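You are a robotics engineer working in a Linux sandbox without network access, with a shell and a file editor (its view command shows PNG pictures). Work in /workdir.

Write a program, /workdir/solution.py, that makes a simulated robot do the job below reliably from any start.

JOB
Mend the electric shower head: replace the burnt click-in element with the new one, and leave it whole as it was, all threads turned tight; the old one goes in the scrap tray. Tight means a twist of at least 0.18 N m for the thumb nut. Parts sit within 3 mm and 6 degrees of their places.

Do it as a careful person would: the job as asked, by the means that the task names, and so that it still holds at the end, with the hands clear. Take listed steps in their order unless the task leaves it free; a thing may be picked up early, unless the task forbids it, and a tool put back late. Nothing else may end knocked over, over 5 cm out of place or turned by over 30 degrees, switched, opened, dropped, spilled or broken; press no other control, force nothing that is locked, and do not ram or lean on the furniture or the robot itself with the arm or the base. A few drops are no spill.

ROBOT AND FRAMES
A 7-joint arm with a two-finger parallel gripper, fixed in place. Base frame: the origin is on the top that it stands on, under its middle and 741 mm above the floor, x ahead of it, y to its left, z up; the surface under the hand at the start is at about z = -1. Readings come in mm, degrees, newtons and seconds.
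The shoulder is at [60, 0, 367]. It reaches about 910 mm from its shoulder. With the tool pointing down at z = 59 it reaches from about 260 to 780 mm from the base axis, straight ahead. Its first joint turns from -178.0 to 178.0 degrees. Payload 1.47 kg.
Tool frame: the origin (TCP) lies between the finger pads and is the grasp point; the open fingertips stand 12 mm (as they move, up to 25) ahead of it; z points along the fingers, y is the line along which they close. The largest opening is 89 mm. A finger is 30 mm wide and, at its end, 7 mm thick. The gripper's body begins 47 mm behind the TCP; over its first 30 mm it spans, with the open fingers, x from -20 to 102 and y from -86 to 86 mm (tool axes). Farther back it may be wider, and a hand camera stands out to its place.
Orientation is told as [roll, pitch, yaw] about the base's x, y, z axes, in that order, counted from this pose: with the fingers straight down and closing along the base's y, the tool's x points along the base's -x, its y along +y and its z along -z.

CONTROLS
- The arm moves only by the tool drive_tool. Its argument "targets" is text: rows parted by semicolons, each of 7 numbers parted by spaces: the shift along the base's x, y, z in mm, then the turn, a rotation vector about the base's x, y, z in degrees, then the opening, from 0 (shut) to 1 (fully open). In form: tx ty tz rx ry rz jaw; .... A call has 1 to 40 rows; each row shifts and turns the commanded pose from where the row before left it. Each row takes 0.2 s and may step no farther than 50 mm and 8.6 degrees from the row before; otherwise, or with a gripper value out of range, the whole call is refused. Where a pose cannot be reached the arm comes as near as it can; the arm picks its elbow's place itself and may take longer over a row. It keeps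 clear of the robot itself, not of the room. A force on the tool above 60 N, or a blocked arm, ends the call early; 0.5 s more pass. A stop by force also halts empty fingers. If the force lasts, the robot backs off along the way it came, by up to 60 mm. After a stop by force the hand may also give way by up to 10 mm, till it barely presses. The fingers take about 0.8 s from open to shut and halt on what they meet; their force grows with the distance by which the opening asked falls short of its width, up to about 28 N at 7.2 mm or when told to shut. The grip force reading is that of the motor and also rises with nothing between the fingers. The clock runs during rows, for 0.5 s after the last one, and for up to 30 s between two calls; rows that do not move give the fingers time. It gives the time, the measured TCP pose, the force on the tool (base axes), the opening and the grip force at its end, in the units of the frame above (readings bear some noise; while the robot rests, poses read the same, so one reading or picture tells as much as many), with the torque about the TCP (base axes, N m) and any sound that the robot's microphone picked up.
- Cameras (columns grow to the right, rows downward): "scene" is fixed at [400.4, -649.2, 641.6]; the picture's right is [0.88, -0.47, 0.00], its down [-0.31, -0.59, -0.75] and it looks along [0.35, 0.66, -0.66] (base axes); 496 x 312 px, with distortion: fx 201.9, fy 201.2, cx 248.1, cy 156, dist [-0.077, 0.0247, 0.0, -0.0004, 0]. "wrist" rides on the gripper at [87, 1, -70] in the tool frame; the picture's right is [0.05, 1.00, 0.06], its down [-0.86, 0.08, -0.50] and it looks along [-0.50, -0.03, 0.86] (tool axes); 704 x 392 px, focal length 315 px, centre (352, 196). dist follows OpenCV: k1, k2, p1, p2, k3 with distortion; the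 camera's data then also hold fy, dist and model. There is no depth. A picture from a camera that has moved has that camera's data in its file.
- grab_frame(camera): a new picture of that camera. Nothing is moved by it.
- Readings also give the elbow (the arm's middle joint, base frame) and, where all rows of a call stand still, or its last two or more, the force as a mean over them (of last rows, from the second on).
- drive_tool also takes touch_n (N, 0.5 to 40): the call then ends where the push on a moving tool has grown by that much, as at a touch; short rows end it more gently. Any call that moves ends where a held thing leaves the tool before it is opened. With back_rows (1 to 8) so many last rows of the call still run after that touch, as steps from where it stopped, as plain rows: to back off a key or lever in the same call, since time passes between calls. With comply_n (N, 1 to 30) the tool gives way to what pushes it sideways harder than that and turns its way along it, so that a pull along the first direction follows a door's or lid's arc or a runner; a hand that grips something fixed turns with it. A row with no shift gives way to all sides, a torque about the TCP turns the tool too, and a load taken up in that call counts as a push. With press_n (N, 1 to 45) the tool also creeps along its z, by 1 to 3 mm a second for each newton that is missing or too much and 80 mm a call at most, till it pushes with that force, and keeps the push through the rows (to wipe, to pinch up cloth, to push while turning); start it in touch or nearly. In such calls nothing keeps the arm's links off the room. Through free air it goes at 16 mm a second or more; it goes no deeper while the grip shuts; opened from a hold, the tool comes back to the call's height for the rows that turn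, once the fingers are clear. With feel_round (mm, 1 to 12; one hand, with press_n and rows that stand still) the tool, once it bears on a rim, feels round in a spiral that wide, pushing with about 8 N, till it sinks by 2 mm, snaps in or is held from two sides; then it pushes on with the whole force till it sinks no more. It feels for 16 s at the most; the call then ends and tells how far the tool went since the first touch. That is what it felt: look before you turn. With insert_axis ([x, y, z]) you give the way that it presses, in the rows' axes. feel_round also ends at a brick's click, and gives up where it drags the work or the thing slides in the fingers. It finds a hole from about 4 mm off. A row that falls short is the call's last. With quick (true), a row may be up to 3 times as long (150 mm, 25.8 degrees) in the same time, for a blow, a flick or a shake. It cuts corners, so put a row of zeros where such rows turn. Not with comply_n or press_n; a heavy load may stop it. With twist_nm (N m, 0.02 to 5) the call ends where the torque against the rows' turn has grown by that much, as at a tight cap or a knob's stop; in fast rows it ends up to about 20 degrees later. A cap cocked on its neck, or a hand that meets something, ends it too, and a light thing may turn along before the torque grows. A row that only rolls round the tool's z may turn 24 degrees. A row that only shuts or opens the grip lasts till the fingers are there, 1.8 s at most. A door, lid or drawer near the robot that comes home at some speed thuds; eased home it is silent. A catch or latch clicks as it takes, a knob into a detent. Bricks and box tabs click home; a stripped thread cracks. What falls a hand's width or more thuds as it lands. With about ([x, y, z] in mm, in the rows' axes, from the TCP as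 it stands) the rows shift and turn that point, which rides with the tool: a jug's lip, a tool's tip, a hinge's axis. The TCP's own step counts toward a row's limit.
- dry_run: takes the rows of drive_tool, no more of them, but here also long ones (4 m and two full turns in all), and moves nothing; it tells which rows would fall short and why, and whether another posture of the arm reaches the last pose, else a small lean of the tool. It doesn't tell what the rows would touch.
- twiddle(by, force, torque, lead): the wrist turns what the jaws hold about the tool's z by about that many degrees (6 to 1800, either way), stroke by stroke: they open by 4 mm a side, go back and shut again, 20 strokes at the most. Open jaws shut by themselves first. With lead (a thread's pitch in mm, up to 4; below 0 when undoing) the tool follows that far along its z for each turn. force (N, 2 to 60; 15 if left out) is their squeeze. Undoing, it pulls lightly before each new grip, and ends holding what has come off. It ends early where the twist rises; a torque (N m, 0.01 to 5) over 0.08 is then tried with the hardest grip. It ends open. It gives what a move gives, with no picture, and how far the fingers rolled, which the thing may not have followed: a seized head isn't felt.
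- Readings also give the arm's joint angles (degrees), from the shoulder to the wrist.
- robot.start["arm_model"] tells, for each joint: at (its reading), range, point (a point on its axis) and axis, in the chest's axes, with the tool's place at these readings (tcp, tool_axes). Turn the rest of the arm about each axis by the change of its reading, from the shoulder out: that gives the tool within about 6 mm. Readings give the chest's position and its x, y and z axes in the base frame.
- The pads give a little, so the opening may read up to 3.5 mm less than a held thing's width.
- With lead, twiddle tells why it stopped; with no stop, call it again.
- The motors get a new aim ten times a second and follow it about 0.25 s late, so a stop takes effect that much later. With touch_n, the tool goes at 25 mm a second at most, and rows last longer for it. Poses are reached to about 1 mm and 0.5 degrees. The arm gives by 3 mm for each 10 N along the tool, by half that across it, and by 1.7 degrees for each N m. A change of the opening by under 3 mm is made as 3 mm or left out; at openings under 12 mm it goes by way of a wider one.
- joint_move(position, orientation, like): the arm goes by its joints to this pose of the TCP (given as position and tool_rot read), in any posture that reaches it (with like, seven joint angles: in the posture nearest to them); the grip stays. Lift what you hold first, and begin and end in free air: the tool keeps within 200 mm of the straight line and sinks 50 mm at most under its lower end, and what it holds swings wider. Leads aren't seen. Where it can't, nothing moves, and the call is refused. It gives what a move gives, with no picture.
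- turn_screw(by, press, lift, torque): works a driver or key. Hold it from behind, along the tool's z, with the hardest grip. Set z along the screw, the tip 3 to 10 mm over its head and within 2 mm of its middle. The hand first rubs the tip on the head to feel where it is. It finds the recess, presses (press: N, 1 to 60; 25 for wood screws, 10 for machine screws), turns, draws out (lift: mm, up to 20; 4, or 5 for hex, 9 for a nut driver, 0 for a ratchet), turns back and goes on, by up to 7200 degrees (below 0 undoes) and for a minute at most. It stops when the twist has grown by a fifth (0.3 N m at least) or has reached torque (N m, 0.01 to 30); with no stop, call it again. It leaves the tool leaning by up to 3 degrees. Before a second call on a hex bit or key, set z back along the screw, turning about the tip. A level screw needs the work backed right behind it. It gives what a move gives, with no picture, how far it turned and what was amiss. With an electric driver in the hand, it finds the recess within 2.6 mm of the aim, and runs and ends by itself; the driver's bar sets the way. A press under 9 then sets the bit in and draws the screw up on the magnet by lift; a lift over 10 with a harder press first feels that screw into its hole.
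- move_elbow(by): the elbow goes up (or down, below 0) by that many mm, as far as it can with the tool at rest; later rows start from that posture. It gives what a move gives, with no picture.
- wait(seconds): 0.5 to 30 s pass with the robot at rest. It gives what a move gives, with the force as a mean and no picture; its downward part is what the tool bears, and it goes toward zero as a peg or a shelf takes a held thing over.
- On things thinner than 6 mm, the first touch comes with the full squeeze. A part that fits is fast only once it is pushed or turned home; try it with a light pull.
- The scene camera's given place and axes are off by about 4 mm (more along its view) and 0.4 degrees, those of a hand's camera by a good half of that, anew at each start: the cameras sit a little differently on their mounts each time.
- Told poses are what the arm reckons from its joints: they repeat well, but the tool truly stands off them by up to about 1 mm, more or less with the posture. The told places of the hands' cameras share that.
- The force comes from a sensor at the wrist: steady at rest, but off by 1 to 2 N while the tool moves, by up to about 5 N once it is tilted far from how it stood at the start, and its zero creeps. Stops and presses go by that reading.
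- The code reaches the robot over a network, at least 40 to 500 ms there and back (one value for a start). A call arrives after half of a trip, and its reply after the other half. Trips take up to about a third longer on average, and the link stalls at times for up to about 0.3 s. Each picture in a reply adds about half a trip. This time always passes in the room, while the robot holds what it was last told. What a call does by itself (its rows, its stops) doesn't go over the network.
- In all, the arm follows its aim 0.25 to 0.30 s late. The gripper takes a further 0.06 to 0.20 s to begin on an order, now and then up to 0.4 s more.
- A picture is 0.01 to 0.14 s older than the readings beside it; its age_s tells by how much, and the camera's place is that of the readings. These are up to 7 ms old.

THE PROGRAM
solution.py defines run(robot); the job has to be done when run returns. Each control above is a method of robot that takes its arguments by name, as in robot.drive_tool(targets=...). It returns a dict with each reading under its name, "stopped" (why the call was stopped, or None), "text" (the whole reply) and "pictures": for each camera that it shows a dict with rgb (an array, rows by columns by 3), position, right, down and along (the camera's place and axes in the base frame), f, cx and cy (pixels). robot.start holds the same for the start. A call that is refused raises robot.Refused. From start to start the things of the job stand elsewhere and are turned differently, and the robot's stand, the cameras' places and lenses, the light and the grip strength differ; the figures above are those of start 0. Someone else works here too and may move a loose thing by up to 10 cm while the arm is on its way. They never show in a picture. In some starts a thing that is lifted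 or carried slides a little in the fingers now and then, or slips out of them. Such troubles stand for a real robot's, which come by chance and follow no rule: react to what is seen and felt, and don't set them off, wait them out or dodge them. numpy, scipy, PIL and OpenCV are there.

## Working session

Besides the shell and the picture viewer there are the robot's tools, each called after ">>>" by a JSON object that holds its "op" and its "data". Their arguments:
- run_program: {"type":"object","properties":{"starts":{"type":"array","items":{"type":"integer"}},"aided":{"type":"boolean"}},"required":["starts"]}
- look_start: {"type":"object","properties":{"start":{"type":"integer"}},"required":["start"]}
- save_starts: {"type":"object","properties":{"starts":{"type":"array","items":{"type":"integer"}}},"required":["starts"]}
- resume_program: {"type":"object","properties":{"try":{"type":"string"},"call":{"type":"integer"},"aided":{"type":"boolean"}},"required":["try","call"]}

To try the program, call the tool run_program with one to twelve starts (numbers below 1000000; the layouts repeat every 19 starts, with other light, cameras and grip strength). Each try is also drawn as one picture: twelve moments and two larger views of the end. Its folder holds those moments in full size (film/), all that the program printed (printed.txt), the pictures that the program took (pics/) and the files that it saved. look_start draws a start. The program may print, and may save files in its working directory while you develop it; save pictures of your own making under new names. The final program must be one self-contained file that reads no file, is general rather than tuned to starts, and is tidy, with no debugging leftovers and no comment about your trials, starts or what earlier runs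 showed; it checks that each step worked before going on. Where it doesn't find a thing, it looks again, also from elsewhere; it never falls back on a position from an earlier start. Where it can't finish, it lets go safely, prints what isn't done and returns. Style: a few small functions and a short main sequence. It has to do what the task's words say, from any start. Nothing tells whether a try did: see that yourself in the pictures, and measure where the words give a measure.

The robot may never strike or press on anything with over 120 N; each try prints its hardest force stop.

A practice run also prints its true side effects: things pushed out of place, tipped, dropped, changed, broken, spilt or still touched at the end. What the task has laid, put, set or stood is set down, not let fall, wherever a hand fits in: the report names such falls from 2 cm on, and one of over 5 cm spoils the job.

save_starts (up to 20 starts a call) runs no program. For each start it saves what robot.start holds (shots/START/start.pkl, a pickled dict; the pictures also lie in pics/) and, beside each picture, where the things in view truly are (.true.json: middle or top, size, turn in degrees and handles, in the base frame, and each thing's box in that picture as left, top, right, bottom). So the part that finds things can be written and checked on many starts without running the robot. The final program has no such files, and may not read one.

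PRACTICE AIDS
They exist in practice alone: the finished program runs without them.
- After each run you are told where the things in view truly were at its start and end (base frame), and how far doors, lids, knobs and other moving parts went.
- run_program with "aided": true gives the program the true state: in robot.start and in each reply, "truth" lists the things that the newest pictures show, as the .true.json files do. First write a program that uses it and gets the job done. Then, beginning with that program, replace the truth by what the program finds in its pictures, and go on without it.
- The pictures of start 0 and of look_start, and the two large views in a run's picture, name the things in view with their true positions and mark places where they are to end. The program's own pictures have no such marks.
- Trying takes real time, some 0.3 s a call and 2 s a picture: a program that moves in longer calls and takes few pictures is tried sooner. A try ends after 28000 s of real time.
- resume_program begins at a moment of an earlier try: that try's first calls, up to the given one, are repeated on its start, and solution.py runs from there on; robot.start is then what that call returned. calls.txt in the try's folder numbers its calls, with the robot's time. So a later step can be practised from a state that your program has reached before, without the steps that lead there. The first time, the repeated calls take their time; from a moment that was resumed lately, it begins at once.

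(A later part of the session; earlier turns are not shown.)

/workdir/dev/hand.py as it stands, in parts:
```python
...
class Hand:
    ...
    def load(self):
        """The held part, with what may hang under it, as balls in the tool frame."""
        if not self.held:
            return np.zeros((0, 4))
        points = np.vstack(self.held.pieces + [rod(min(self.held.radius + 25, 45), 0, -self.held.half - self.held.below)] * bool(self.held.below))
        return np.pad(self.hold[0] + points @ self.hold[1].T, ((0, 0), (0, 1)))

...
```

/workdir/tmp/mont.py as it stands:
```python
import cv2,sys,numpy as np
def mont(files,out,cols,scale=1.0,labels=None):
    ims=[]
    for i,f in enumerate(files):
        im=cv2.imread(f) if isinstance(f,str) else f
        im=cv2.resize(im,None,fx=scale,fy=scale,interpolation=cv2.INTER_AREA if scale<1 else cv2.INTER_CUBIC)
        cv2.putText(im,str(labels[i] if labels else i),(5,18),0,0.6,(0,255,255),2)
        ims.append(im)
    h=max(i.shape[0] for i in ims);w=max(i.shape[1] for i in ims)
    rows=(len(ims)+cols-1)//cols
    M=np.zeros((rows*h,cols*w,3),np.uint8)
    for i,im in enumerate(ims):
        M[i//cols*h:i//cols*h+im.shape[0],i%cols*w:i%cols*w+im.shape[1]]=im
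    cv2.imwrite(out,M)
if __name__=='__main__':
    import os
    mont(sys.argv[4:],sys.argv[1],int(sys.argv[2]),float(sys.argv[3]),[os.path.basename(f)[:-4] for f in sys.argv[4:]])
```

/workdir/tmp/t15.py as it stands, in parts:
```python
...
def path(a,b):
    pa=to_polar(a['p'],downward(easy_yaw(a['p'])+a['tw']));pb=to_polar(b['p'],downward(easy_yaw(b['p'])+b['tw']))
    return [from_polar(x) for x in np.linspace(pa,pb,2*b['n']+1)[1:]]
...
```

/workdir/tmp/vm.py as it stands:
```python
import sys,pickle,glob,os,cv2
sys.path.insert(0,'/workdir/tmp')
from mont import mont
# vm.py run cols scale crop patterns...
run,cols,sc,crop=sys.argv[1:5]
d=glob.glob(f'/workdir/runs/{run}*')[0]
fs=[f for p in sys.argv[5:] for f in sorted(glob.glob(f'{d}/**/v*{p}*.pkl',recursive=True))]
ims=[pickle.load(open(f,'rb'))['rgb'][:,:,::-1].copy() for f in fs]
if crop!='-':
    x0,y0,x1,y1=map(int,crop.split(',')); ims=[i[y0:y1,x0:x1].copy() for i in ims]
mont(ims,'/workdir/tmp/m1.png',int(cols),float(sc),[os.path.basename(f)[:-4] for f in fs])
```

```bash
cd /workdir && cat > tmp/seg.sh <<'EOF'
#!/bin/bash
# seg.sh RUN START from to [cut]
sed -n "/$3/,/$4/p" /workdir/runs/$1_start$2/log.txt | sed -E 's/^  m t //; s/ ln 0//; s/ j( -?[0-9]+){7}//; s/chest pos.*//' | cut -c1-${5:-200}
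EOF
chmod +x tmp/seg.sh; grep -h "^  m" runs/032_start0/log.txt | grep -v "TOUCH\|TWIST\|SANK" | grep -B3 -A2 "stopped" | cut -c1-260; tmp/seg.sh 032 11 "STEP click" "STEP back" | grep -v "JUMP\|SEEN\|cost" | head -75
```

```text
  m t 550.4 n 1  p 320.3 150.3 180.2 d 0.5 -0.4 -0.1 tw 2 ln 8 F -0.5 -0.7 0.0 Tz -0.01 w 22.4 j 28 -11 2 155 0 44 -2  
  m t 553.6 n 10  p 272.9 133.6 97.4 d 0.5 -0.9 -0.1 tw 76 ln 0 F 0.0 -0.6 0.0 Tz 0.0 w 22.4 j 37 -5 -6 173 -3 11 -74  
  m t 554.4 n 1  p 272.8 134.3 61.5 d 0.4 -0.2 -0.0 tw 76 ln 0 F -0.4 -0.5 0.4 Tz 0.0 w 22.4 j 36 8 -2 171 5 1 -78  
  m t 557.6 n 16 touch=1.5 p 274.1 134.7 45.0 d 0.0 0.0 0.0 tw 76 ln 0 F -0.1 -0.5 0.0 Tz 0.0 w 22.4 j 34 14 0 170 5 -4 -79 stopped in row 14: the force on the tool passed its limit at 60 N (the readings are from after the stop); the commanded pose is now the 
  m t 559.0 n 1  p 274.1 134.7 44.9 d 0.0 0.0 -0.1 tw 76 ln 0 F -0.2 -0.5 0.3 Tz 0.0 w 38.4 j 34 14 0 170 5 -4 -79  
  m t 560.3 n 3  p 273.8 134.5 89.6 d -0.3 -0.2 -0.4 tw 76 ln 0 F 0.0 -0.5 0.1 Tz 0.0 w 38.4 j 40 -2 -9 172 -3 10 -73  
--
  m t 948.9 n 1  p 78.8 350.8 31.1 d -0.2 0.2 0.5 tw -30 ln 0 F -0.3 0.1 -0.3 Tz 0.01 w 25.2 j 90 24 -2 151 6 5 26  
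  m t 950.6 n 5  p 78.8 350.5 76.1 d -0.2 -0.1 0.5 tw -30 ln 0 F -0.4 0.0 -0.5 Tz 0.01 w 25.2 j 92 14 -4 153 4 13 27  
  m t 952.6 n 3  p 78.2 351.5 171.9 d -0.8 0.9 0.3 tw -30 ln 0 F -0.4 0.1 -0.6 Tz 0.0 w 25.2 j 92 -6 -5 152 -1 33 31  
  m t 954.8 n 12  p 277.1 305.7 172.1 d 0.0 0.0 0.0 tw 69 ln 0 F 0.0 -0.1 -0.1 Tz 0.0 w 0.0 j 77 -2 -23 148 0 34 -68 stopped in row 8: the held thing left the tool; the commanded pose is now the measured one thud
  m t 956.0 n 1  p 277.3 305.4 171.6 d 0.2 -0.3 -0.5 tw 69 ln 0 F -0.5 0.0 -0.4 Tz 0.01 w 16.0 j 77 -2 -23 148 0 34 -68  
  m t 958.1 n 0 JUMP=0.7/1 p 263.3 276.7 213.3 d 0.0 0.0 0.0 tw 1 ln 10 F -0.2 0.4 -0.4 Tz -0.01 w 16.0 j 53 -20 1 161 0 29 -1  
STEP click 506.0
507.3 n 2  p 202.1 208.1 148.5 d -0.1 -0.5 0.3 tw 34 F 0.6 0.2 0.2 Tz 0.0 w 38.9  
510.6 n 2  p 341.4 250.1 96.1 d -1.3 0.1 0.1 tw 2 ln 8 F 0.5 0.2 -0.1 Tz 0.0 w 88.8  
514.1 n 1  p 339.0 267.6 85.1 d -0.2 -0.7 -0.3 tw -30 F 0.6 0.2 -0.1 Tz 0.01 w 41.6  
516.7 n 9 touch=4 p 339.5 267.9 40.5 d 0.3 -0.4 0.1 tw -30 F 0.7 0.2 0.1 Tz 0.01 w 41.6  
518.0 n 1  p 339.4 267.8 40.6 d 0.2 -0.5 0.2 tw -30 F 0.4 -0.1 0.2 Tz 0.0 w 22.9  
519.6 n 5  p 338.7 268.1 85.6 d -0.5 -0.2 0.2 tw -30 F 0.5 -0.1 -0.5 Tz 0.0 w 22.9  
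521.0 n 3  p 338.4 266.8 193.7 d -0.8 -1.5 0.3 tw -30 F 0.7 -0.1 -0.5 Tz 0.0 w 22.9  
524.4 n 13  p 437.5 87.8 193.4 d -0.0 0.6 0.0 tw -100 F 0.7 -0.2 -0.4 Tz 0.0 w 22.9  
525.6 n 3  p 437.9 87.8 99.1 d 0.4 0.6 -0.2 tw -100 F 0.0 0.0 -0.2 Tz 0.01 w 22.9  
SHOT 40 over new element true-thought [0.13 0.13 0.6 ] yaw -21.0 tilt 0
529.2 n 17 touch=2 p 438.0 87.0 80.5 d 0.5 -0.2 -0.0 tw -100 F -0.2 -2.3 0.8 Tz 0.03 w 22.9 TOUCH 14 
531.4 n 26 press=5,twist=0.05 p 438.0 87.1 80.0 d 0.0 0.0 0.0 tw -90 F 0.4 -0.6 0.7 Tz -0.01 w 22.9 TWIST 8: 
532.5 n 26 press=5,twist=0.05 p 438.0 86.8 79.8 d 0.0 0.0 0.0 tw -90 F 0.6 -0.1 -0.1 Tz 0.01 w 22.9 TWIST 3: 
533.4 n 26 press=5,twist=0.05 p 438.1 86.8 79.9 d 0.0 0.0 0.0 tw -89 F 0.6 -0.3 0.5 Tz 0.0 w 22.9 TWIST 2: 
534.5 n 26 press=5,twist=0.05 p 438.2 86.8 80.1 d 0.0 0.0 0.0 tw -88 F 0.7 -0.1 -0.5 Tz 0.0 w 22.9 TWIST 3: 
535.5 n 26 press=5,twist=0.05 p 438.4 86.7 80.3 d 0.0 0.0 0.0 tw -87 F 0.3 -0.2 0.6 Tz -0.01 w 22.9 TWIST 3: 
536.6 n 26 press=5,twist=0.05 p 438.5 86.9 80.5 d 0.0 0.0 0.0 tw -86 F 0.7 -0.3 0.1 Tz 0.0 w 22.9 TWIST 3: 
537.7 n 26 press=5,twist=0.05 p 438.6 86.9 80.8 d 0.0 0.0 0.0 tw -85 F -0.2 0.2 2.1 Tz -0.04 w 22.9 TWIST 3: 
538.7 n 26 press=5,twist=0.05 p 438.6 86.8 80.9 d 0.0 0.0 0.0 tw -85 ln 1 F 0.4 -0.2 0.7 Tz 0.0 w 22.9 TWIST 3: 
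539.8 n 26 press=5,twist=0.05 p 438.8 86.8 81.2 d 0.0 0.0 0.0 tw -83 F 0.6 0.6 0.2 Tz 0.0 w 22.9 TWIST 3: 
540.9 n 26 press=5,twist=0.05 p 439.0 86.7 81.5 d 0.0 0.0 0.0 tw -82 ln 1 F 0.2 0.1 1.1 Tz -0.01 w 22.9 TWIST 3: 
541.7 n 1  p 439.0 86.7 81.5 d 0.0 0.0 0.0 tw -82 ln 1 F 0.6 0.1 0.0 Tz 0.0 w 22.9  
543.4 n 5  p 438.9 86.9 106.0 d -0.1 0.2 -0.5 tw -82 F 0.5 -0.1 -0.4 Tz 0.0 w 22.9  
MISSED the new element did not click in
544.7 n 3  p 438.3 86.7 188.6 d -0.7 0.0 -0.0 tw -82 F 0.3 0.1 -0.3 Tz 0.0 w 22.9  
547.4 n 10  p 339.5 268.1 188.5 d -0.3 0.3 -0.1 tw -30 F 0.7 0.1 -0.2 Tz 0.0 w 22.9  
548.8 n 4  p 340.8 267.8 56.5 d 1.0 0.0 -0.1 tw -30 F 0.6 0.0 -0.2 Tz 0.01 w 22.9  
552.0 n 16 touch=1.5 p 340.3 267.7 40.6 d 0.3 -0.1 0.0 tw -30 F 0.7 -0.2 0.4 Tz 0.0 w 22.9 TOUCH 13 
set down new element 0.0
553.0 n 1  p 340.2 267.6 40.5 d 0.2 -0.2 -0.1 tw -30 F 0.5 -0.1 -0.1 Tz 0.0 w 38.9  
554.3 n 3  p 339.9 267.0 86.0 d -0.1 -0.8 0.4 tw -30 F 0.7 0.2 0.1 Tz 0.0 w 38.9  
SHOT 41 parked new element true-thought [-0.22 -0.59  0.1 ] yaw 80.0 tilt 0
555.6 n 1  p 339.7 267.6 85.3 d -0.3 -0.2 -0.3 tw -30 F 0.6 0.3 0.1 Tz 0.0 w 54.4  
556.6 n 1  p 339.9 267.4 97.9 d -0.1 -0.4 0.3 tw -30 F 0.5 -0.1 -0.3 Tz 0.0 w 54.8  
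559.5 n 1  p 342.9 249.7 95.9 d -0.7 0.4 -0.1 tw 2 ln 8 F 0.3 0.1 0.5 Tz 0.0 w 88.4  
563.1 n 1  p 340.5 266.7 84.6 d 0.3 -0.4 -0.8 tw -30 F 0.5 0.0 0.1 Tz 0.0 w 40.7  
565.7 n 9 touch=4 p 340.7 267.1 39.9 d 0.5 0.0 -0.5 tw -30 F 0.8 0.1 0.3 Tz 0.01 w 40.7  
566.9 n 1  p 340.7 267.1 40.0 d 0.5 0.0 -0.4 tw -30 F 0.3 -0.1 0.6 Tz 0.0 w 22.9  
568.6 n 5  p 340.2 266.7 85.7 d -0.0 -0.4 0.3 tw -30 F 0.7 0.0 -0.1 Tz 0.0 w 22.9  
570.1 n 3  p 340.5 267.0 193.4 d 0.3 -0.1 0.0 tw -30 F 0.3 0.2 -0.4 Tz 0.0 w 22.9  
573.2 n 12  p 437.5 86.1 193.1 d -0.0 -0.7 -0.3 tw -100 F 0.5 0.1 -0.3 Tz 0.0 w 22.9  
574.4 n 3  p 437.4 86.5 98.6 d -0.1 -0.3 -0.1 tw -100 F 0.3 -0.5 -0.2 Tz 0.0 w 22.9  
SHOT 44 over new element true-thought [ 0.54 -0.03 -0.5 ] yaw -20.0 tilt 0
578.1 n 17 touch=2 p 437.7 86.5 79.5 d 0.2 -0.3 -0.0 tw -100 F 0.2 -0.3 0.2 Tz 0.01 w 22.9 TOUCH 15 
580.2 n 26 press=5,twist=0.05 p 437.6 86.7 75.1 d 0.0 0.0 0.0 tw -91 F 0.2 -0.2 1.3 Tz 0.0 w 22.9 TWIST 8: 
581.8 n 5 press=10 p 437.7 86.7 75.0 d 0.0 0.0 2.8 tw -91 F -2.6 -0.8 8.4 Tz -0.02 w 22.9  
583.5 n 5 press=15 p 437.7 86.7 75.0 d 0.0 0.0 4.3 tw -91 F -4.3 -1.1 13.8 Tz -0.03 w 22.9  
585.1 n 5 press=20 p 437.8 86.7 74.9 d 0.0 0.0 5.8 tw -91 F -6.6 -1.5 19.3 Tz -0.05 w 22.9  
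586.8 n 5 press=26 p 437.8 86.7 74.9 d 0.0 0.0 7.6 tw -91 F -9.5 -2.3 27.3 Tz -0.07 w 22.9  
588.4 n 5 press=32 p 437.9 86.7 74.8 d 0.0 0.0 9.5 tw -91 F -11.1 -2.7 32.1 Tz -0.08 w 22.9  
590.0 n 5 press=38 p 437.9 86.7 74.8 d 0.0 0.0 11.2 tw -91 F -13.3 -3.1 37.5 Tz -0.1 w 22.9  
591.7 n 5 press=44 p 438.0 86.7 74.7 d 0.0 0.0 12.9 tw -91 F -15.0 -3.7 42.8 Tz -0.11 w 22.9  
592.5 n 1  p 437.6 86.6 75.0 d -0.4 -0.1 0.3 tw -91 F -3.2 -0.5 10.6 Tz -0.02 w 22.9  
594.2 n 5  p 437.3 86.8 96.4 d -0.7 0.1 -3.3 tw -91 F 0.5 -0.2 -0.1 Tz 0.0 w 22.9  
MISSED the new element did not click in
595.5 n 3  p 437.1 85.9 185.0 d -0.9 -0.8 -3.0 tw -91 F 0.5 -0.2 0.0 Tz 0.0 w 22.9  
598.5 n 11  p 340.4 268.8 187.8 d 0.2 1.1 -0.2 tw -30 ln 1 F 0.6 0.1 -0.3 Tz 0.0 w 22.9  
599.9 n 4  p 341.0 267.6 56.3 d 0.8 -0.1 0.3 tw -30 ln 1 F 0.2 -0.1 0.1 Tz 0.0 w 22.9  
603.2 n 17 touch=1.5 p 341.3 268.0 39.9 d 0.9 0.3 0.0 tw -30 ln 1 F 0.7 0.1 0.5 Tz 0.0 w 22.9 TOUCH 14 
set down new element -0.1
604.5 n 1  p 341.3 268.0 39.8 d 0.9 0.3 -0.1 tw -30 ln 1 F 0.7 -0.2 0.1 Tz 0.0 w 38.9  
605.7 n 3  p 341.1 268.1 84.6 d 0.7 0.4 -0.3 tw -30 ln 1 F 1.1 0.0 -0.3 Tz 0.0 w 38.9  
SHOT 45 parked new element true-thought [ 0.16 -0.04  0.2 ] yaw 80.0 tilt 0
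607.1 n 1  p 340.5 267.7 84.7 d 0.1 0.0 -0.2 tw -30 ln 1 F 0.7 0.1 0.1 Tz 0.0 w 54.8  
608.1 n 1  p 340.6 267.9 97.2 d 0.2 0.2 0.3 tw -30 ln 1 F 0.4 0.0 0.1 Tz 0.0 w 54.8  
610.9 n 1  p 344.2 250.1 96.3 d -0.0 0.4 0.4 tw 2 ln 8 F 0.6 0.2 0.0 Tz 0.0 w 88.8  
614.5 n 1  p 341.4 267.0 85.7 d 0.6 -1.0 0.3 tw -30 F 0.5 -0.1 0.0 Tz 0.0 w 40.7  
617.3 n 10 touch=4 p 341.1 267.3 40.5 d 0.3 -0.7 0.1 tw -30 F 0.7 0.1 0.0 Tz 0.0 w 40.7  
618.5 n 1  p 341.1 267.2 40.5 d 0.3 -0.8 0.1 tw -30 F 0.9 0.1 0.2 Tz 0.0 w 22.9  
620.2 n 5  p 341.1 267.5 85.6 d 0.3 -0.5 0.2 tw -30 F 0.7 0.1 0.3 Tz 0.0 w 22.9  
621.6 n 3  p 340.3 267.1 193.3 d -0.5 -0.9 -0.1 tw -30 F 0.5 0.1 -0.7 Tz -0.01 w 22.9  
624.6 n 12  p 438.1 86.7 193.4 d 0.6 -0.5 0.0 tw -100 F 0.3 0.0 -0.2 Tz 0.0 w 22.9  
625.9 n 3  p 437.3 86.7 98.9 d -0.2 -0.5 -0.3 tw -100 F 0.3 -0.5 0.0 Tz 0.01 w 22.9  
SHOT 48 over new element true-thought [0.67 0.24 0.7 ] yaw -20.0 tilt 0
```

```bash
cd /workdir && tmp/seg.sh 032 11 "SHOT 48" "STEP back"; grep HEAD runs/032_start{11,3,0,5}/log.txt; tmp/seg.sh 032 3 "over new" "MISSED\|STEP back"; tmp/seg.sh 032 0 "over new" "STEP back";  tmp/seg.sh 032 5 "over new" "STEP back"; python tmp/vm.py 032_start11 2 1 - over_new seated_new inside_spacer seated_spacer
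```

```text
SHOT 48 over new element true-thought [0.67 0.24 0.7 ] yaw -20.0 tilt 0
629.7 n 17 touch=2 p 437.8 86.8 80.2 d 0.3 -0.4 -0.0 tw -100 F 0.5 0.0 0.4 Tz 0.01 w 22.9 TOUCH 15 
631.7 n 26 press=5,twist=0.05 p 437.7 87.0 75.7 d 0.0 0.0 0.0 tw -92 F 0.3 0.0 0.3 Tz 0.0 w 22.9 TWIST 8: 
633.3 n 5 press=10 p 437.8 87.1 75.6 d 0.0 0.0 2.9 tw -92 F -2.8 -0.5 8.4 Tz -0.02 w 22.9  
635.0 n 5 press=15 p 437.8 87.1 75.6 d 0.0 0.0 4.3 tw -92 F -4.8 -1.1 13.5 Tz -0.03 w 22.9  
636.6 n 5 press=20 p 437.9 87.2 75.5 d 0.0 0.0 5.8 tw -92 F -6.7 -1.3 18.9 Tz -0.05 w 22.9  
638.2 n 5 press=26 p 437.9 87.2 75.5 d 0.0 0.0 7.6 tw -92 F -9.0 -1.7 24.4 Tz -0.07 w 22.9  
639.9 n 5 press=32 p 438.0 87.2 75.4 d 0.0 0.0 9.5 tw -92 F -11.8 -2.5 32.1 Tz -0.09 w 22.9  
641.5 n 5 press=38 p 438.1 87.2 75.4 d 0.0 0.0 11.3 tw -92 ln 1 F -14.1 -3.0 37.5 Tz -0.1 w 22.9  
643.2 n 5 press=44 p 437.6 87.3 74.3 d 0.0 0.0 12.7 tw -92 F -16.2 -3.2 43.1 Tz -0.12 w 22.9  snap
644.0 n 1  p 437.5 87.3 74.3 d -0.1 0.0 0.0 tw -92 F -3.2 -0.5 9.0 Tz -0.03 w 22.9  
645.7 n 1  p 437.4 87.3 74.2 d -0.2 0.0 -0.1 tw -92 F 0.6 0.0 0.0 Tz 0.01 w 38.4  
646.9 n 3  p 437.3 86.3 116.0 d -0.3 -1.0 -3.3 tw -92 F 0.4 0.0 0.0 Tz 0.0 w 38.9  
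SHOT 49 seated new element true-thought [ 0.5  -0.27  0.44] yaw -12.0 tilt 0
STEP back spacer 646.9
runs/032_start11/log.txt:HEAD [437.5   87.27 130.1 ] -14.57695436756785 0.9964366390808719
runs/032_start3/log.txt:HEAD [ 219.98 -393.32  131.9 ] -86.46513505180155 1.0725748655853518
runs/032_start0/log.txt:HEAD [452.93 211.96 132.4 ] 13.84194214936511 1.0073467350407836
runs/032_start5/log.txt:HEAD [520.79 -20.6  123.5 ] -11.008990624003559 1.0051025579999153
SHOT 39 over new element true-thought [-0.28 -0.05 -0.35] yaw -143.0 tilt 1
566.5 n 17 touch=2 p 219.8 -393.8 78.7 d 0.4 -0.3 -0.0 tw -100 F -0.2 1.0 0.5 Tz 0.0 w 24.8 TOUCH 13 
573.9 n 26 press=5,twist=0.05 p 220.3 -394.5 78.6 d 0.0 0.0 1.2 tw -61 F 0.2 1.4 3.9 Tz -0.01 w 24.8  
578.0 n 26 press=5,twist=0.05 p 219.5 -394.3 72.5 d 0.0 0.0 0.0 tw -40 F -0.5 1.2 0.7 Tz 0.0 w 24.8 TWIST 16 
579.7 n 5 press=10 p 219.6 -394.8 72.4 d 0.0 0.0 2.9 tw -41 F -1.8 3.2 9.6 Tz -0.01 w 24.8  
581.4 n 5 press=15 p 219.7 -394.8 71.8 d 0.0 0.0 4.4 tw -41 F -2.6 6.8 15.5 Tz -0.04 w 24.8  
583.0 n 5 press=20 p 219.7 -394.8 71.8 d 0.0 0.0 5.7 tw -41 F -3.3 7.3 19.5 Tz -0.04 w 24.8  
584.7 n 5 press=26 p 219.7 -394.8 71.8 d 0.0 0.0 7.6 tw -41 F -4.2 9.2 24.5 Tz -0.05 w 24.8  
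586.4 n 5 press=32 p 219.7 -394.9 71.7 d 0.0 0.0 9.4 tw -41 F -5.3 11.9 31.9 Tz -0.08 w 24.8  
588.0 n 5 press=38 p 219.8 -394.9 71.7 d 0.0 0.0 11.2 tw -41 F -6.2 13.8 37.0 Tz -0.09 w 24.8  
589.7 n 5 press=44 p 219.8 -395.0 71.5 d 0.0 0.0 13.0 tw -41 F -7.2 16.3 44.2 Tz -0.11 w 24.8  
590.6 n 1  p 219.5 -394.7 71.8 d -0.3 0.3 0.3 tw -41 F -2.8 4.3 13.3 Tz -0.03 w 24.8  
592.3 n 5  p 219.3 -394.2 91.6 d -0.5 0.8 -4.9 tw -41 F -0.1 1.2 -0.1 Tz 0.01 w 24.8  
MISSED the new element did not click in
SHOT 43 over new element true-thought [-1.01  0.59 -0.34] yaw -144.0 tilt 0
634.3 n 17 touch=2 p 219.7 -393.6 78.1 d -0.0 -0.2 -0.0 tw -100 F -0.1 1.0 0.5 Tz 0.0 w 24.8 TOUCH 14 
641.4 n 26 press=5,twist=0.05 p 219.9 -393.8 78.1 d 0.0 0.0 1.0 tw -61 F -0.5 1.3 3.5 Tz -0.02 w 24.8  
645.5 n 26 press=5,twist=0.05 p 219.5 -393.4 71.7 d 0.0 0.0 0.0 tw -40 F 0.0 0.4 0.7 Tz 0.0 w 24.8 TWIST 16 
647.2 n 5 press=10 p 219.8 -394.4 71.5 d 0.0 0.0 2.9 tw -40 F -1.2 3.1 9.8 Tz -0.02 w 24.8  
648.9 n 5 press=15 p 219.8 -394.4 71.5 d 0.0 0.0 4.2 tw -40 F -1.9 5.1 14.8 Tz -0.03 w 24.8  
650.6 n 5 press=20 p 219.8 -394.4 71.4 d 0.0 0.0 5.9 tw -40 F -2.8 7.2 20.0 Tz -0.04 w 24.8  
652.2 n 5 press=26 p 219.8 -394.5 71.4 d 0.0 0.0 7.5 tw -40 F -3.8 9.1 24.9 Tz -0.05 w 24.8  
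654.0 n 5 press=32 p 219.9 -394.5 71.3 d 0.0 0.0 9.5 tw -40 F -4.7 12.1 32.4 Tz -0.07 w 24.8  
655.6 n 5 press=38 p 219.9 -394.6 71.3 d 0.0 0.0 11.2 tw -40 F -5.4 14.0 37.5 Tz -0.08 w 24.8  
657.3 n 5 press=44 p 219.7 -394.1 70.5 d 0.0 0.0 12.8 tw -40 F -7.3 18.3 44.6 Tz -0.04 w 24.8  snap
658.2 n 1  p 219.6 -394.0 70.5 d -0.1 0.1 0.0 tw -40 F -1.3 5.2 11.2 Tz -0.03 w 24.8  
659.9 n 1  p 219.6 -394.0 70.4 d -0.1 0.1 -0.1 tw -40 F -0.1 0.9 0.5 Tz 0.01 w 40.3  
661.2 n 3  p 219.9 -393.8 110.9 d 0.2 0.3 -4.6 tw -40 F -0.2 0.8 0.3 Tz 0.01 w 40.3  
SHOT 44 seated new element true-thought [ 0.02 -0.68  0.26] yaw -84.0 tilt 0
STEP back spacer 661.2
SHOT 42 over new element true-thought [ 0.33 -1.1   0.31] yaw -44.0 tilt 0
581.9 n 17 touch=2 p 453.1 213.0 83.7 d 0.3 0.7 -0.0 tw -100 F -0.3 -0.6 0.5 Tz 0.0 w 23.2 TOUCH 15 
590.0 n 26 press=5,twist=0.05 p 453.9 213.6 83.8 d 0.0 0.0 1.3 tw -61 F -0.5 -0.1 4.4 Tz -0.01 w 23.2  
593.9 n 26 press=5,twist=0.05 p 452.5 212.4 77.7 d 0.0 0.0 0.0 tw -39 F -0.6 -0.8 0.8 Tz 0.0 w 23.2 TWIST 17 
595.5 n 5 press=10 p 452.5 212.5 77.6 d 0.0 0.0 2.7 tw -39 F -3.3 -2.3 8.2 Tz -0.02 w 23.2  
597.0 n 5 press=15 p 452.5 212.6 77.4 d 0.0 0.0 4.3 tw -39 F -5.7 -3.6 14.9 Tz -0.04 w 23.2  
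598.6 n 5 press=20 p 452.0 212.4 76.5 d 0.0 0.0 5.7 tw -39 F -8.6 -5.5 19.2 Tz -0.04 w 23.2  snap
599.3 n 1  p 452.0 212.4 76.5 d 0.0 0.0 0.0 tw -39 F -3.0 -2.2 6.1 Tz -0.02 w 23.2  
600.9 n 1  p 452.0 212.4 76.5 d 0.0 0.0 0.0 tw -39 F -0.3 -0.4 0.3 Tz 0.0 w 38.8  
602.1 n 3  p 452.1 212.4 119.3 d 0.1 0.0 -2.2 tw -39 F 0.1 -0.5 0.4 Tz 0.0 w 38.8  
SHOT 43 seated new element true-thought [ 0.07 -0.96  0.94] yaw 17.0 tilt 0
STEP back spacer 602.1
SHOT 42 over new element true-thought [-0.35 -1.96  0.93] yaw -98.0 tilt 0
706.4 n 17 touch=2 p 520.3 -21.4 73.8 d -0.5 -0.8 -0.0 tw -100 F 0.3 -0.3 0.7 Tz 0.0 w 23.1 TOUCH 14 
713.3 n 26 press=5,twist=0.05 p 520.8 -20.9 73.7 d 0.0 0.0 1.6 tw -61 F -0.9 0.0 5.2 Tz 0.01 w 23.1  
723.5 n 26 press=5,twist=0.05 p 520.7 -21.5 73.8 d 0.0 0.0 1.8 tw -22 F -1.2 0.5 5.9 Tz 0.0 w 23.1  
726.9 n 26 press=5,twist=0.05 p 519.5 -20.2 70.0 d 0.0 0.0 0.0 tw -10 F 1.2 0.4 0.0 Tz 0.01 w 23.1 TWIST 10 
728.2 n 26 press=5,twist=0.05 p 519.9 -20.3 69.3 d 0.0 0.0 0.0 tw -9 F 0.7 0.7 0.1 Tz 0.01 w 23.1 TWIST 2: 
730.1 n 5 press=10 p 520.1 -20.2 66.5 d 0.0 0.0 2.5 tw -9 F -3.3 -0.3 8.2 Tz 0.0 w 23.1  snap
731.3 n 1  p 520.0 -20.2 66.5 d -0.1 0.0 0.0 tw -9 F -1.3 0.0 3.5 Tz 0.0 w 23.1  
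732.8 n 1  p 520.1 -20.0 65.7 d 0.0 0.2 -0.8 tw -9 F 0.3 -0.4 0.2 Tz 0.01 w 38.8  
734.4 n 3  p 519.6 -19.7 110.7 d -0.5 0.5 -0.8 tw -9 F 1.0 0.2 0.5 Tz 0.0 w 38.8  
SHOT 43 seated new element true-thought [ 0.21 -0.4   1.68] yaw -8.0 tilt 0
STEP back spacer 734.4
```

View /workdir/tmp/m1.png

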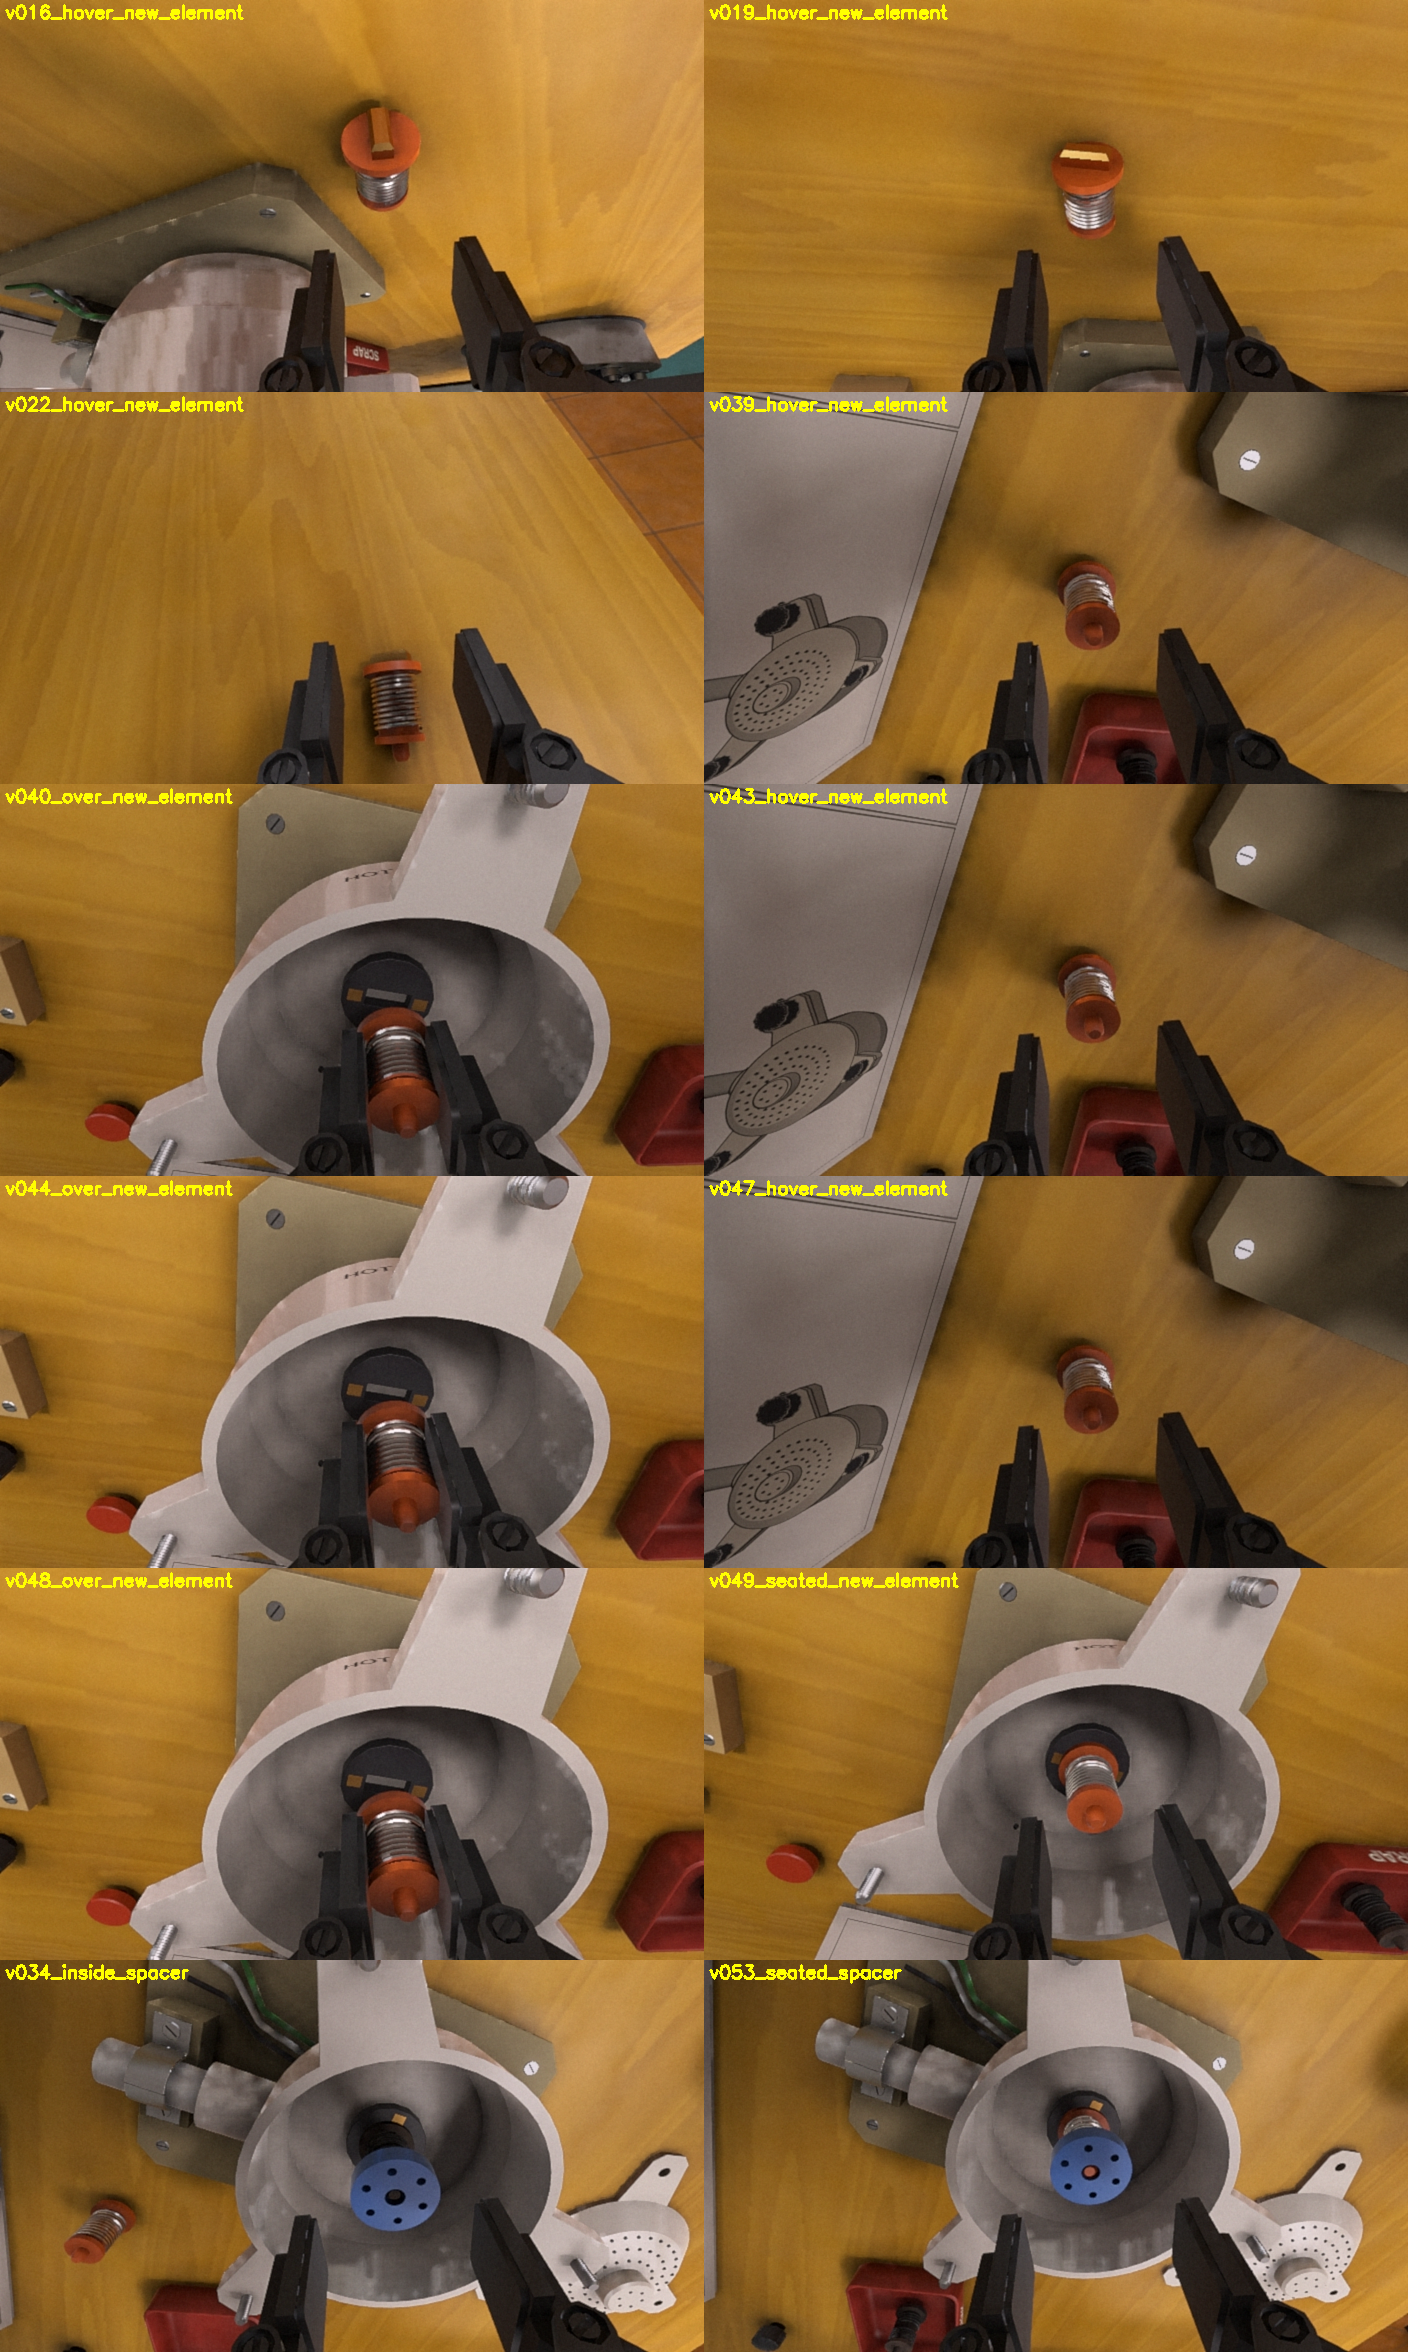

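```bash
cd /workdir && grep -v "^  m" runs/032_start5/log.txt | grep -v cost | grep -B4 -A14 MISSED | cut -c1-140; cat > tmp/track.py <<'EOF'
import sys,glob,pickle,os
last=None
for f in sorted(glob.glob(f'/workdir/runs/{sys.argv[1]}/v*.pkl')):
    ts=[(t['centre'],t['yaw'],t['tilt']) for t in pickle.load(open(f,'rb'))['truth'] or [] if sys.argv[2] in t['name'] and 'centre' in t]
    if ts and ts!=last: print(os.path.basename(f),ts); last=ts
EOF
python tmp/track.py 032_start6 "new el"; grep "new element" runs/032_start6/log.txt | tail -8 | cut -c1-140
```

```text
set down thumb nut 0.01
SHOT 81 parked thumb nut true-thought [1.4  0.47 1.3 ] yaw 34.0 tilt 0
SEEN 82 thumb nut 0.97 [251.35 265.78   0.7 ] up from last 1.1 err [-0.65 -1.22 -1.3 ] yaw 34.0 tilt 0
SEEN 83 thumb nut 0.81 [257.35 260.78   0.7 ] up from last 7.8 err [ 5.35 -6.22 -1.3 ] yaw 34.0 tilt 0
MISSED the thumb nut has moved
SEEN 84 thumb nut 0.97 [251.35 265.78   0.7 ] up from last 0.0 err [-0.65 -1.22 -1.3 ] yaw 34.0 tilt 0
SEEN 85 thumb nut 0.81 [251.35 265.78   0.7 ] up from last 0.0 err [-0.65 -1.22 -1.3 ] yaw 34.0 tilt 0
set down thumb nut -0.19
SHOT 86 parked thumb nut true-thought [1.29 0.83 1.49] yaw 34.0 tilt 0
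SEEN 87 thumb nut 0.97 [250.71 265.67   0.7 ] up from last 0.5 err [-1.29 -1.33 -1.3 ] yaw 34.0 tilt 0
SEEN 88 thumb nut 0.82 [250.71 265.67   0.7 ] up from last 0.0 err [-1.29 -1.33 -1.3 ] yaw 34.0 tilt 0
set down thumb nut -0.1
SHOT 89 parked thumb nut true-thought [0.85 0.79 1.41] yaw 34.0 tilt 0
SEEN 90 thumb nut 0.97 [249.9  266.71   0.7 ] up from last 1.3 err [-2.1  -0.29 -1.3 ] yaw 34.0 tilt 0
SEEN 91 thumb nut 0.82 [250.9  265.71   0.7 ] up from last 1.4 err [-1.1  -1.29 -1.3 ] yaw 34.0 tilt 0
set down thumb nut 0.01
SHOT 92 parked thumb nut true-thought [ 0.88 -0.88  1.29] yaw 34.0 tilt 0
SEEN 93 thumb nut 0.96 [251.62 264.88   0.7 ] up from last 2.1 err [-0.38 -1.12 -1.3 ] yaw 34.0 tilt 0
SEEN 94 thumb nut 0.82 [250.62 264.88   0.7 ] up from last 1.0 err [-1.38 -1.12 -1.3 ] yaw 34.0 tilt 0
v001_search.pkl [([621.0, -231.0, 10.0], -15.0, 94)]
v017_parked_new_element.pkl [([447.0, -347.0, 10.0], -172.0, 94)]
v020_parked_new_element.pkl [([447.0, -348.0, 10.0], 138.0, 94)]
v023_parked_new_element.pkl [([266.0, -329.0, 23.0], -61.0, 0)]
v040_look_new_element.pkl [([320.0, -329.0, 11.0], -82.0, 95)]
set down new element 0.65
SHOT 23 parked new element true-thought [ 0.67  0.25 -0.56] yaw -61.0 tilt 0
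SEEN 24 new element 0.96 [ 265.83 -328.75   22.94] up from last 0.7 err [-0.17  0.25 -0.06] yaw -61.0 tilt 0
grip cost new element 0.16
SEEN 40 new element 0.56 [ 285.08 -338.     10.18] pin -163 from last 21.4 err [-34.92  -9.    -0.82] yaw -82.0 tilt 95
SEEN 41 new element 0.76 [ 319.33 -328.25   10.18] pin 15 from last 53.5 err [-0.67  0.75 -0.82] yaw -82.0 tilt 95
grip cost new element inf
<run_path>.Trouble: the new element lies where the hand can't get at it
```

```bash
cd /workdir && python - <<'EOF'
import glob,pickle,os
for f in sorted(glob.glob('/workdir/runs/032_start6/v0[234]*.pkl'))[3:]:
    print(os.path.basename(f),[(t['centre']) for t in pickle.load(open(f,'rb'))['truth'] or [] if 'new el' in t['name'] and 'centre' in t],end='; ')
EOF
tmp/seg.sh 032 6 "SHOT 36" "SEEN 40" 120; grep -m3 -A3 "grip cost thumb" runs/032_start5/log.txt | grep cost; grep "grip cost thumb" runs/032_start5/log.txt | tail -1
```

```text
v023_parked_new_element.pkl [[266.0, -329.0, 23.0]]; v024_look_new_element.pkl [[266.0, -329.0, 23.0]]; v025_parked_thumb_nut.pkl [[266.0, -329.0, 23.0]]; v026_parked_thumb_nut.pkl [[266.0, -329.0, 23.0]]; v027_parked_thumb_nut.pkl [[266.0, -329.0, 23.0]]; v028_inside_spray_plate.pkl [[266.0, -329.0, 23.0]]; v029_parked_spray_plate.pkl [[266.0, -329.0, 23.0]]; v030_inside_restrictor.pkl [[266.0, -329.0, 23.0]]; v031_parked_restrictor.pkl [[266.0, -329.0, 23.0]]; v032_inside_strainer.pkl [[266.0, -329.0, 23.0]]; v033_parked_strainer.pkl [[266.0, -329.0, 23.0]]; v034_inside_chamber.pkl [[266.0, -329.0, 23.0]]; v035_parked_chamber.pkl [[266.0, -329.0, 23.0]]; v036_inside_spacer.pkl [[266.0, -329.0, 23.0]]; v037_parked_spacer.pkl [[266.0, -329.0, 23.0]]; v038_look_scrap_tray.pkl [[266.0, -329.0, 23.0]]; v039_parked_burnt_element.pkl [[266.0, -329.0, 23.0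]]; v040_look_new_element.pkl [[320.0, -329.0, 11.0]]; v041_look_new_element.pkl [[320.0, -329.0, 11.0]]; SHOT 36 inside spacer true-thought [-0.34  0.68  0.63] yaw -30.0 tilt 0
513.7 n 6 touch=4 p 478.9 -88.8 101.7 d -0.4 -0.1 -0.4 tw -0 F 0.1 -0.1 0.2 Tz 0.01 w 56.4  
515.5 n 1  p 478.9 -88.8 102.0 d -0.4 -0.1 -0.1 tw -0 F -0.1 -0.2 0.3 Tz 0.01 w 38.0  
517.1 n 5 touch=35 p 478.8 -88.7 115.5 d -0.5 -0.0 -0.1 tw -0 F 0.2 0.0 0.2 Tz 0.0 w 38.0  
518.0 n 1  p 478.8 -88.7 115.3 d -0.5 -0.0 -0.3 tw -0 F 0.1 -0.2 0.2 Tz 0.0 w 38.0  
drop cost spacer 0.47
519.2 n 2  p 478.9 -88.4 183.4 d -0.4 0.3 -0.1 tw -0 F 0.3 -0.1 0.5 Tz 0.0 w 38.0  
522.1 n 11  p 173.8 -275.1 182.8 d -0.5 0.6 -0.7 tw -5 F 0.3 -0.1 0.3 Tz 0.01 w 38.0  
523.5 n 4  p 174.3 -275.8 39.3 d 0.0 -0.1 -0.2 tw -4 F 0.2 -0.4 0.2 Tz 0.01 w 38.0  
526.9 n 16 touch=1.5 p 174.5 -276.1 22.4 d 0.2 -0.4 0.0 tw -5 F 0.1 -0.5 0.3 Tz 0.01 w 37.6 TOUCH 13 
set down spacer -1.08
528.2 n 1  p 174.5 -276.1 22.3 d 0.2 -0.4 -0.1 tw -5 F 0.0 -0.3 0.2 Tz 0.01 w 53.6  
529.4 n 3  p 174.7 -275.1 67.5 d 0.4 0.6 0.1 tw -5 F 0.2 -0.4 0.3 Tz 0.0 w 53.6  
SHOT 37 parked spacer true-thought [0.32 0.42 1.23] yaw -91.0 tilt 0
STEP scrap 529.4
531.3 n 4  p 173.4 -275.6 188.1 d -0.9 0.1 0.7 tw -4 F 0.0 -0.8 0.6 Tz 0.01 w 53.6  
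533.6 n 0 JUMP=1.9/3 p 478.6 -90.4 187.1 d 0.0 0.0 0.0 tw 0 F 0.2 -0.1 0.4 Tz 0.0 w 53.6  
535.5 n 2  p 480.5 -87.5 114.3 d 1.2 1.2 0.1 tw 0 F 0.1 -0.4 -0.1 Tz 0.01 w 40.8  
537.9 n 9 touch=4 p 479.6 -88.3 74.3 d 0.3 0.4 0.1 tw 0 F 0.0 -0.3 0.4 Tz 0.01 w 40.8  
539.2 n 1  p 479.7 -88.7 74.6 d 0.4 -0.0 0.4 tw 0 F 0.1 -1.9 0.7 Tz 0.0 w 24.0  
540.1 n 1  p 479.7 -88.7 74.6 d 0.4 -0.0 -2.1 tw 0 F 2.9 -4.1 -5.1 Tz 0.0 w 24.0  
541.0 n 1  p 479.7 -88.7 74.7 d 0.4 -0.0 -4.5 tw 0 F 6.1 -4.8 -12.8 Tz 0.0 w 24.0  
541.8 n 1  p 479.6 -88.7 74.7 d 0.3 -0.0 -7.0 tw 0 F 8.2 -5.2 -17.6 Tz 0.0 w 24.0  
542.7 n 1  p 478.6 -87.6 84.5 d -0.7 1.1 0.3 tw 0 F 0.4 0.1 -0.1 Tz 0.0 w 24.0  pop
544.4 n 4  p 478.9 -87.7 204.9 d -0.4 1.0 0.7 tw 0 F 0.7 -0.3 -0.1 Tz 0.01 w 24.0  
546.3 n 6  p 338.7 50.7 204.1 d -0.3 0.3 -0.1 tw 4 ln 10 F 0.6 -1.2 -0.6 Tz 0.05 w 24.0  
547.1 n 1  p 339.5 50.5 191.7 d 0.5 0.1 0.8 tw 4 ln 10 F 0.6 -0.8 -0.3 Tz 0.03 w 24.0  
SEEN 38 scrap tray 0.97 [352.56  73.37  11.08] up from last 2.2 err [0.56 1.37 0.08] yaw -130.0 tilt 0
549.9 n 7  p 352.7 74.0 96.6 d -0.1 0.9 0.2 tw -55 F -0.2 -0.3 0.5 Tz 0.01 w 24.0  
550.8 n 1  p 353.3 73.4 60.5 d 0.5 0.3 0.1 tw -55 F 0.2 0.0 0.1 Tz 0.01 w 24.0  
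554.4 n 17 touch=1.5 p 353.6 73.4 43.4 d 0.7 0.2 0.0 tw -55 F -0.1 -0.4 0.7 Tz 0.01 w 24.0 TOUCH 15 
set down burnt element -0.97
555.6 n 1  p 353.5 73.4 43.4 d 0.6 0.2 0.0 tw -55 F 0.1 -0.4 0.2 Tz 0.01 w 39.6  
556.9 n 3  p 352.6 73.1 88.6 d -0.3 -0.1 0.2 tw -55 F 0.3 -0.3 0.0 Tz 0.0 w 39.6  
SHOT 39 parked burnt element true-thought [-0.38  0.45  1.03] yaw -59.0 tilt 0
STEP click 556.9
558.5 n 2  p 352.9 73.1 160.4 d -0.0 -0.1 0.0 tw -55 F 0.5 0.1 0.2 Tz -0.01 w 39.6  
560.1 n 0 JUMP=0.7/1 p 359.1 -127.1 160.5 d 0.0 0.0 0.0 tw -26 ln 5 F 1.0 -0.1 0.5 Tz 0.0 w 39.6  
561.8 n 0 JUMP=0.7/1 p 234.1 -300.6 161.0 d 0.0 0.0 0.0 tw 2 ln 10 F 0.7 0.4 0.8 Tz -0.01 w 39.6  
563.4 n 2  p 234.6 -299.6 92.6 d 0.1 0.7 -0.5 tw 2 ln 10 F 0.8 -0.1 0.4 Tz -0.01 w 88.8  
SEEN 40 new element 0.56 [ 285.08 -338.     10.18] pin -163 from last 21.4 err [-34.92  -9.    -0.82] yaw -82.0 tilt 95
grip cost thumb nut 0.17
grip cost thumb nut 0.51
grip cost thumb nut 9.53
grip cost thumb nut 9.57
```

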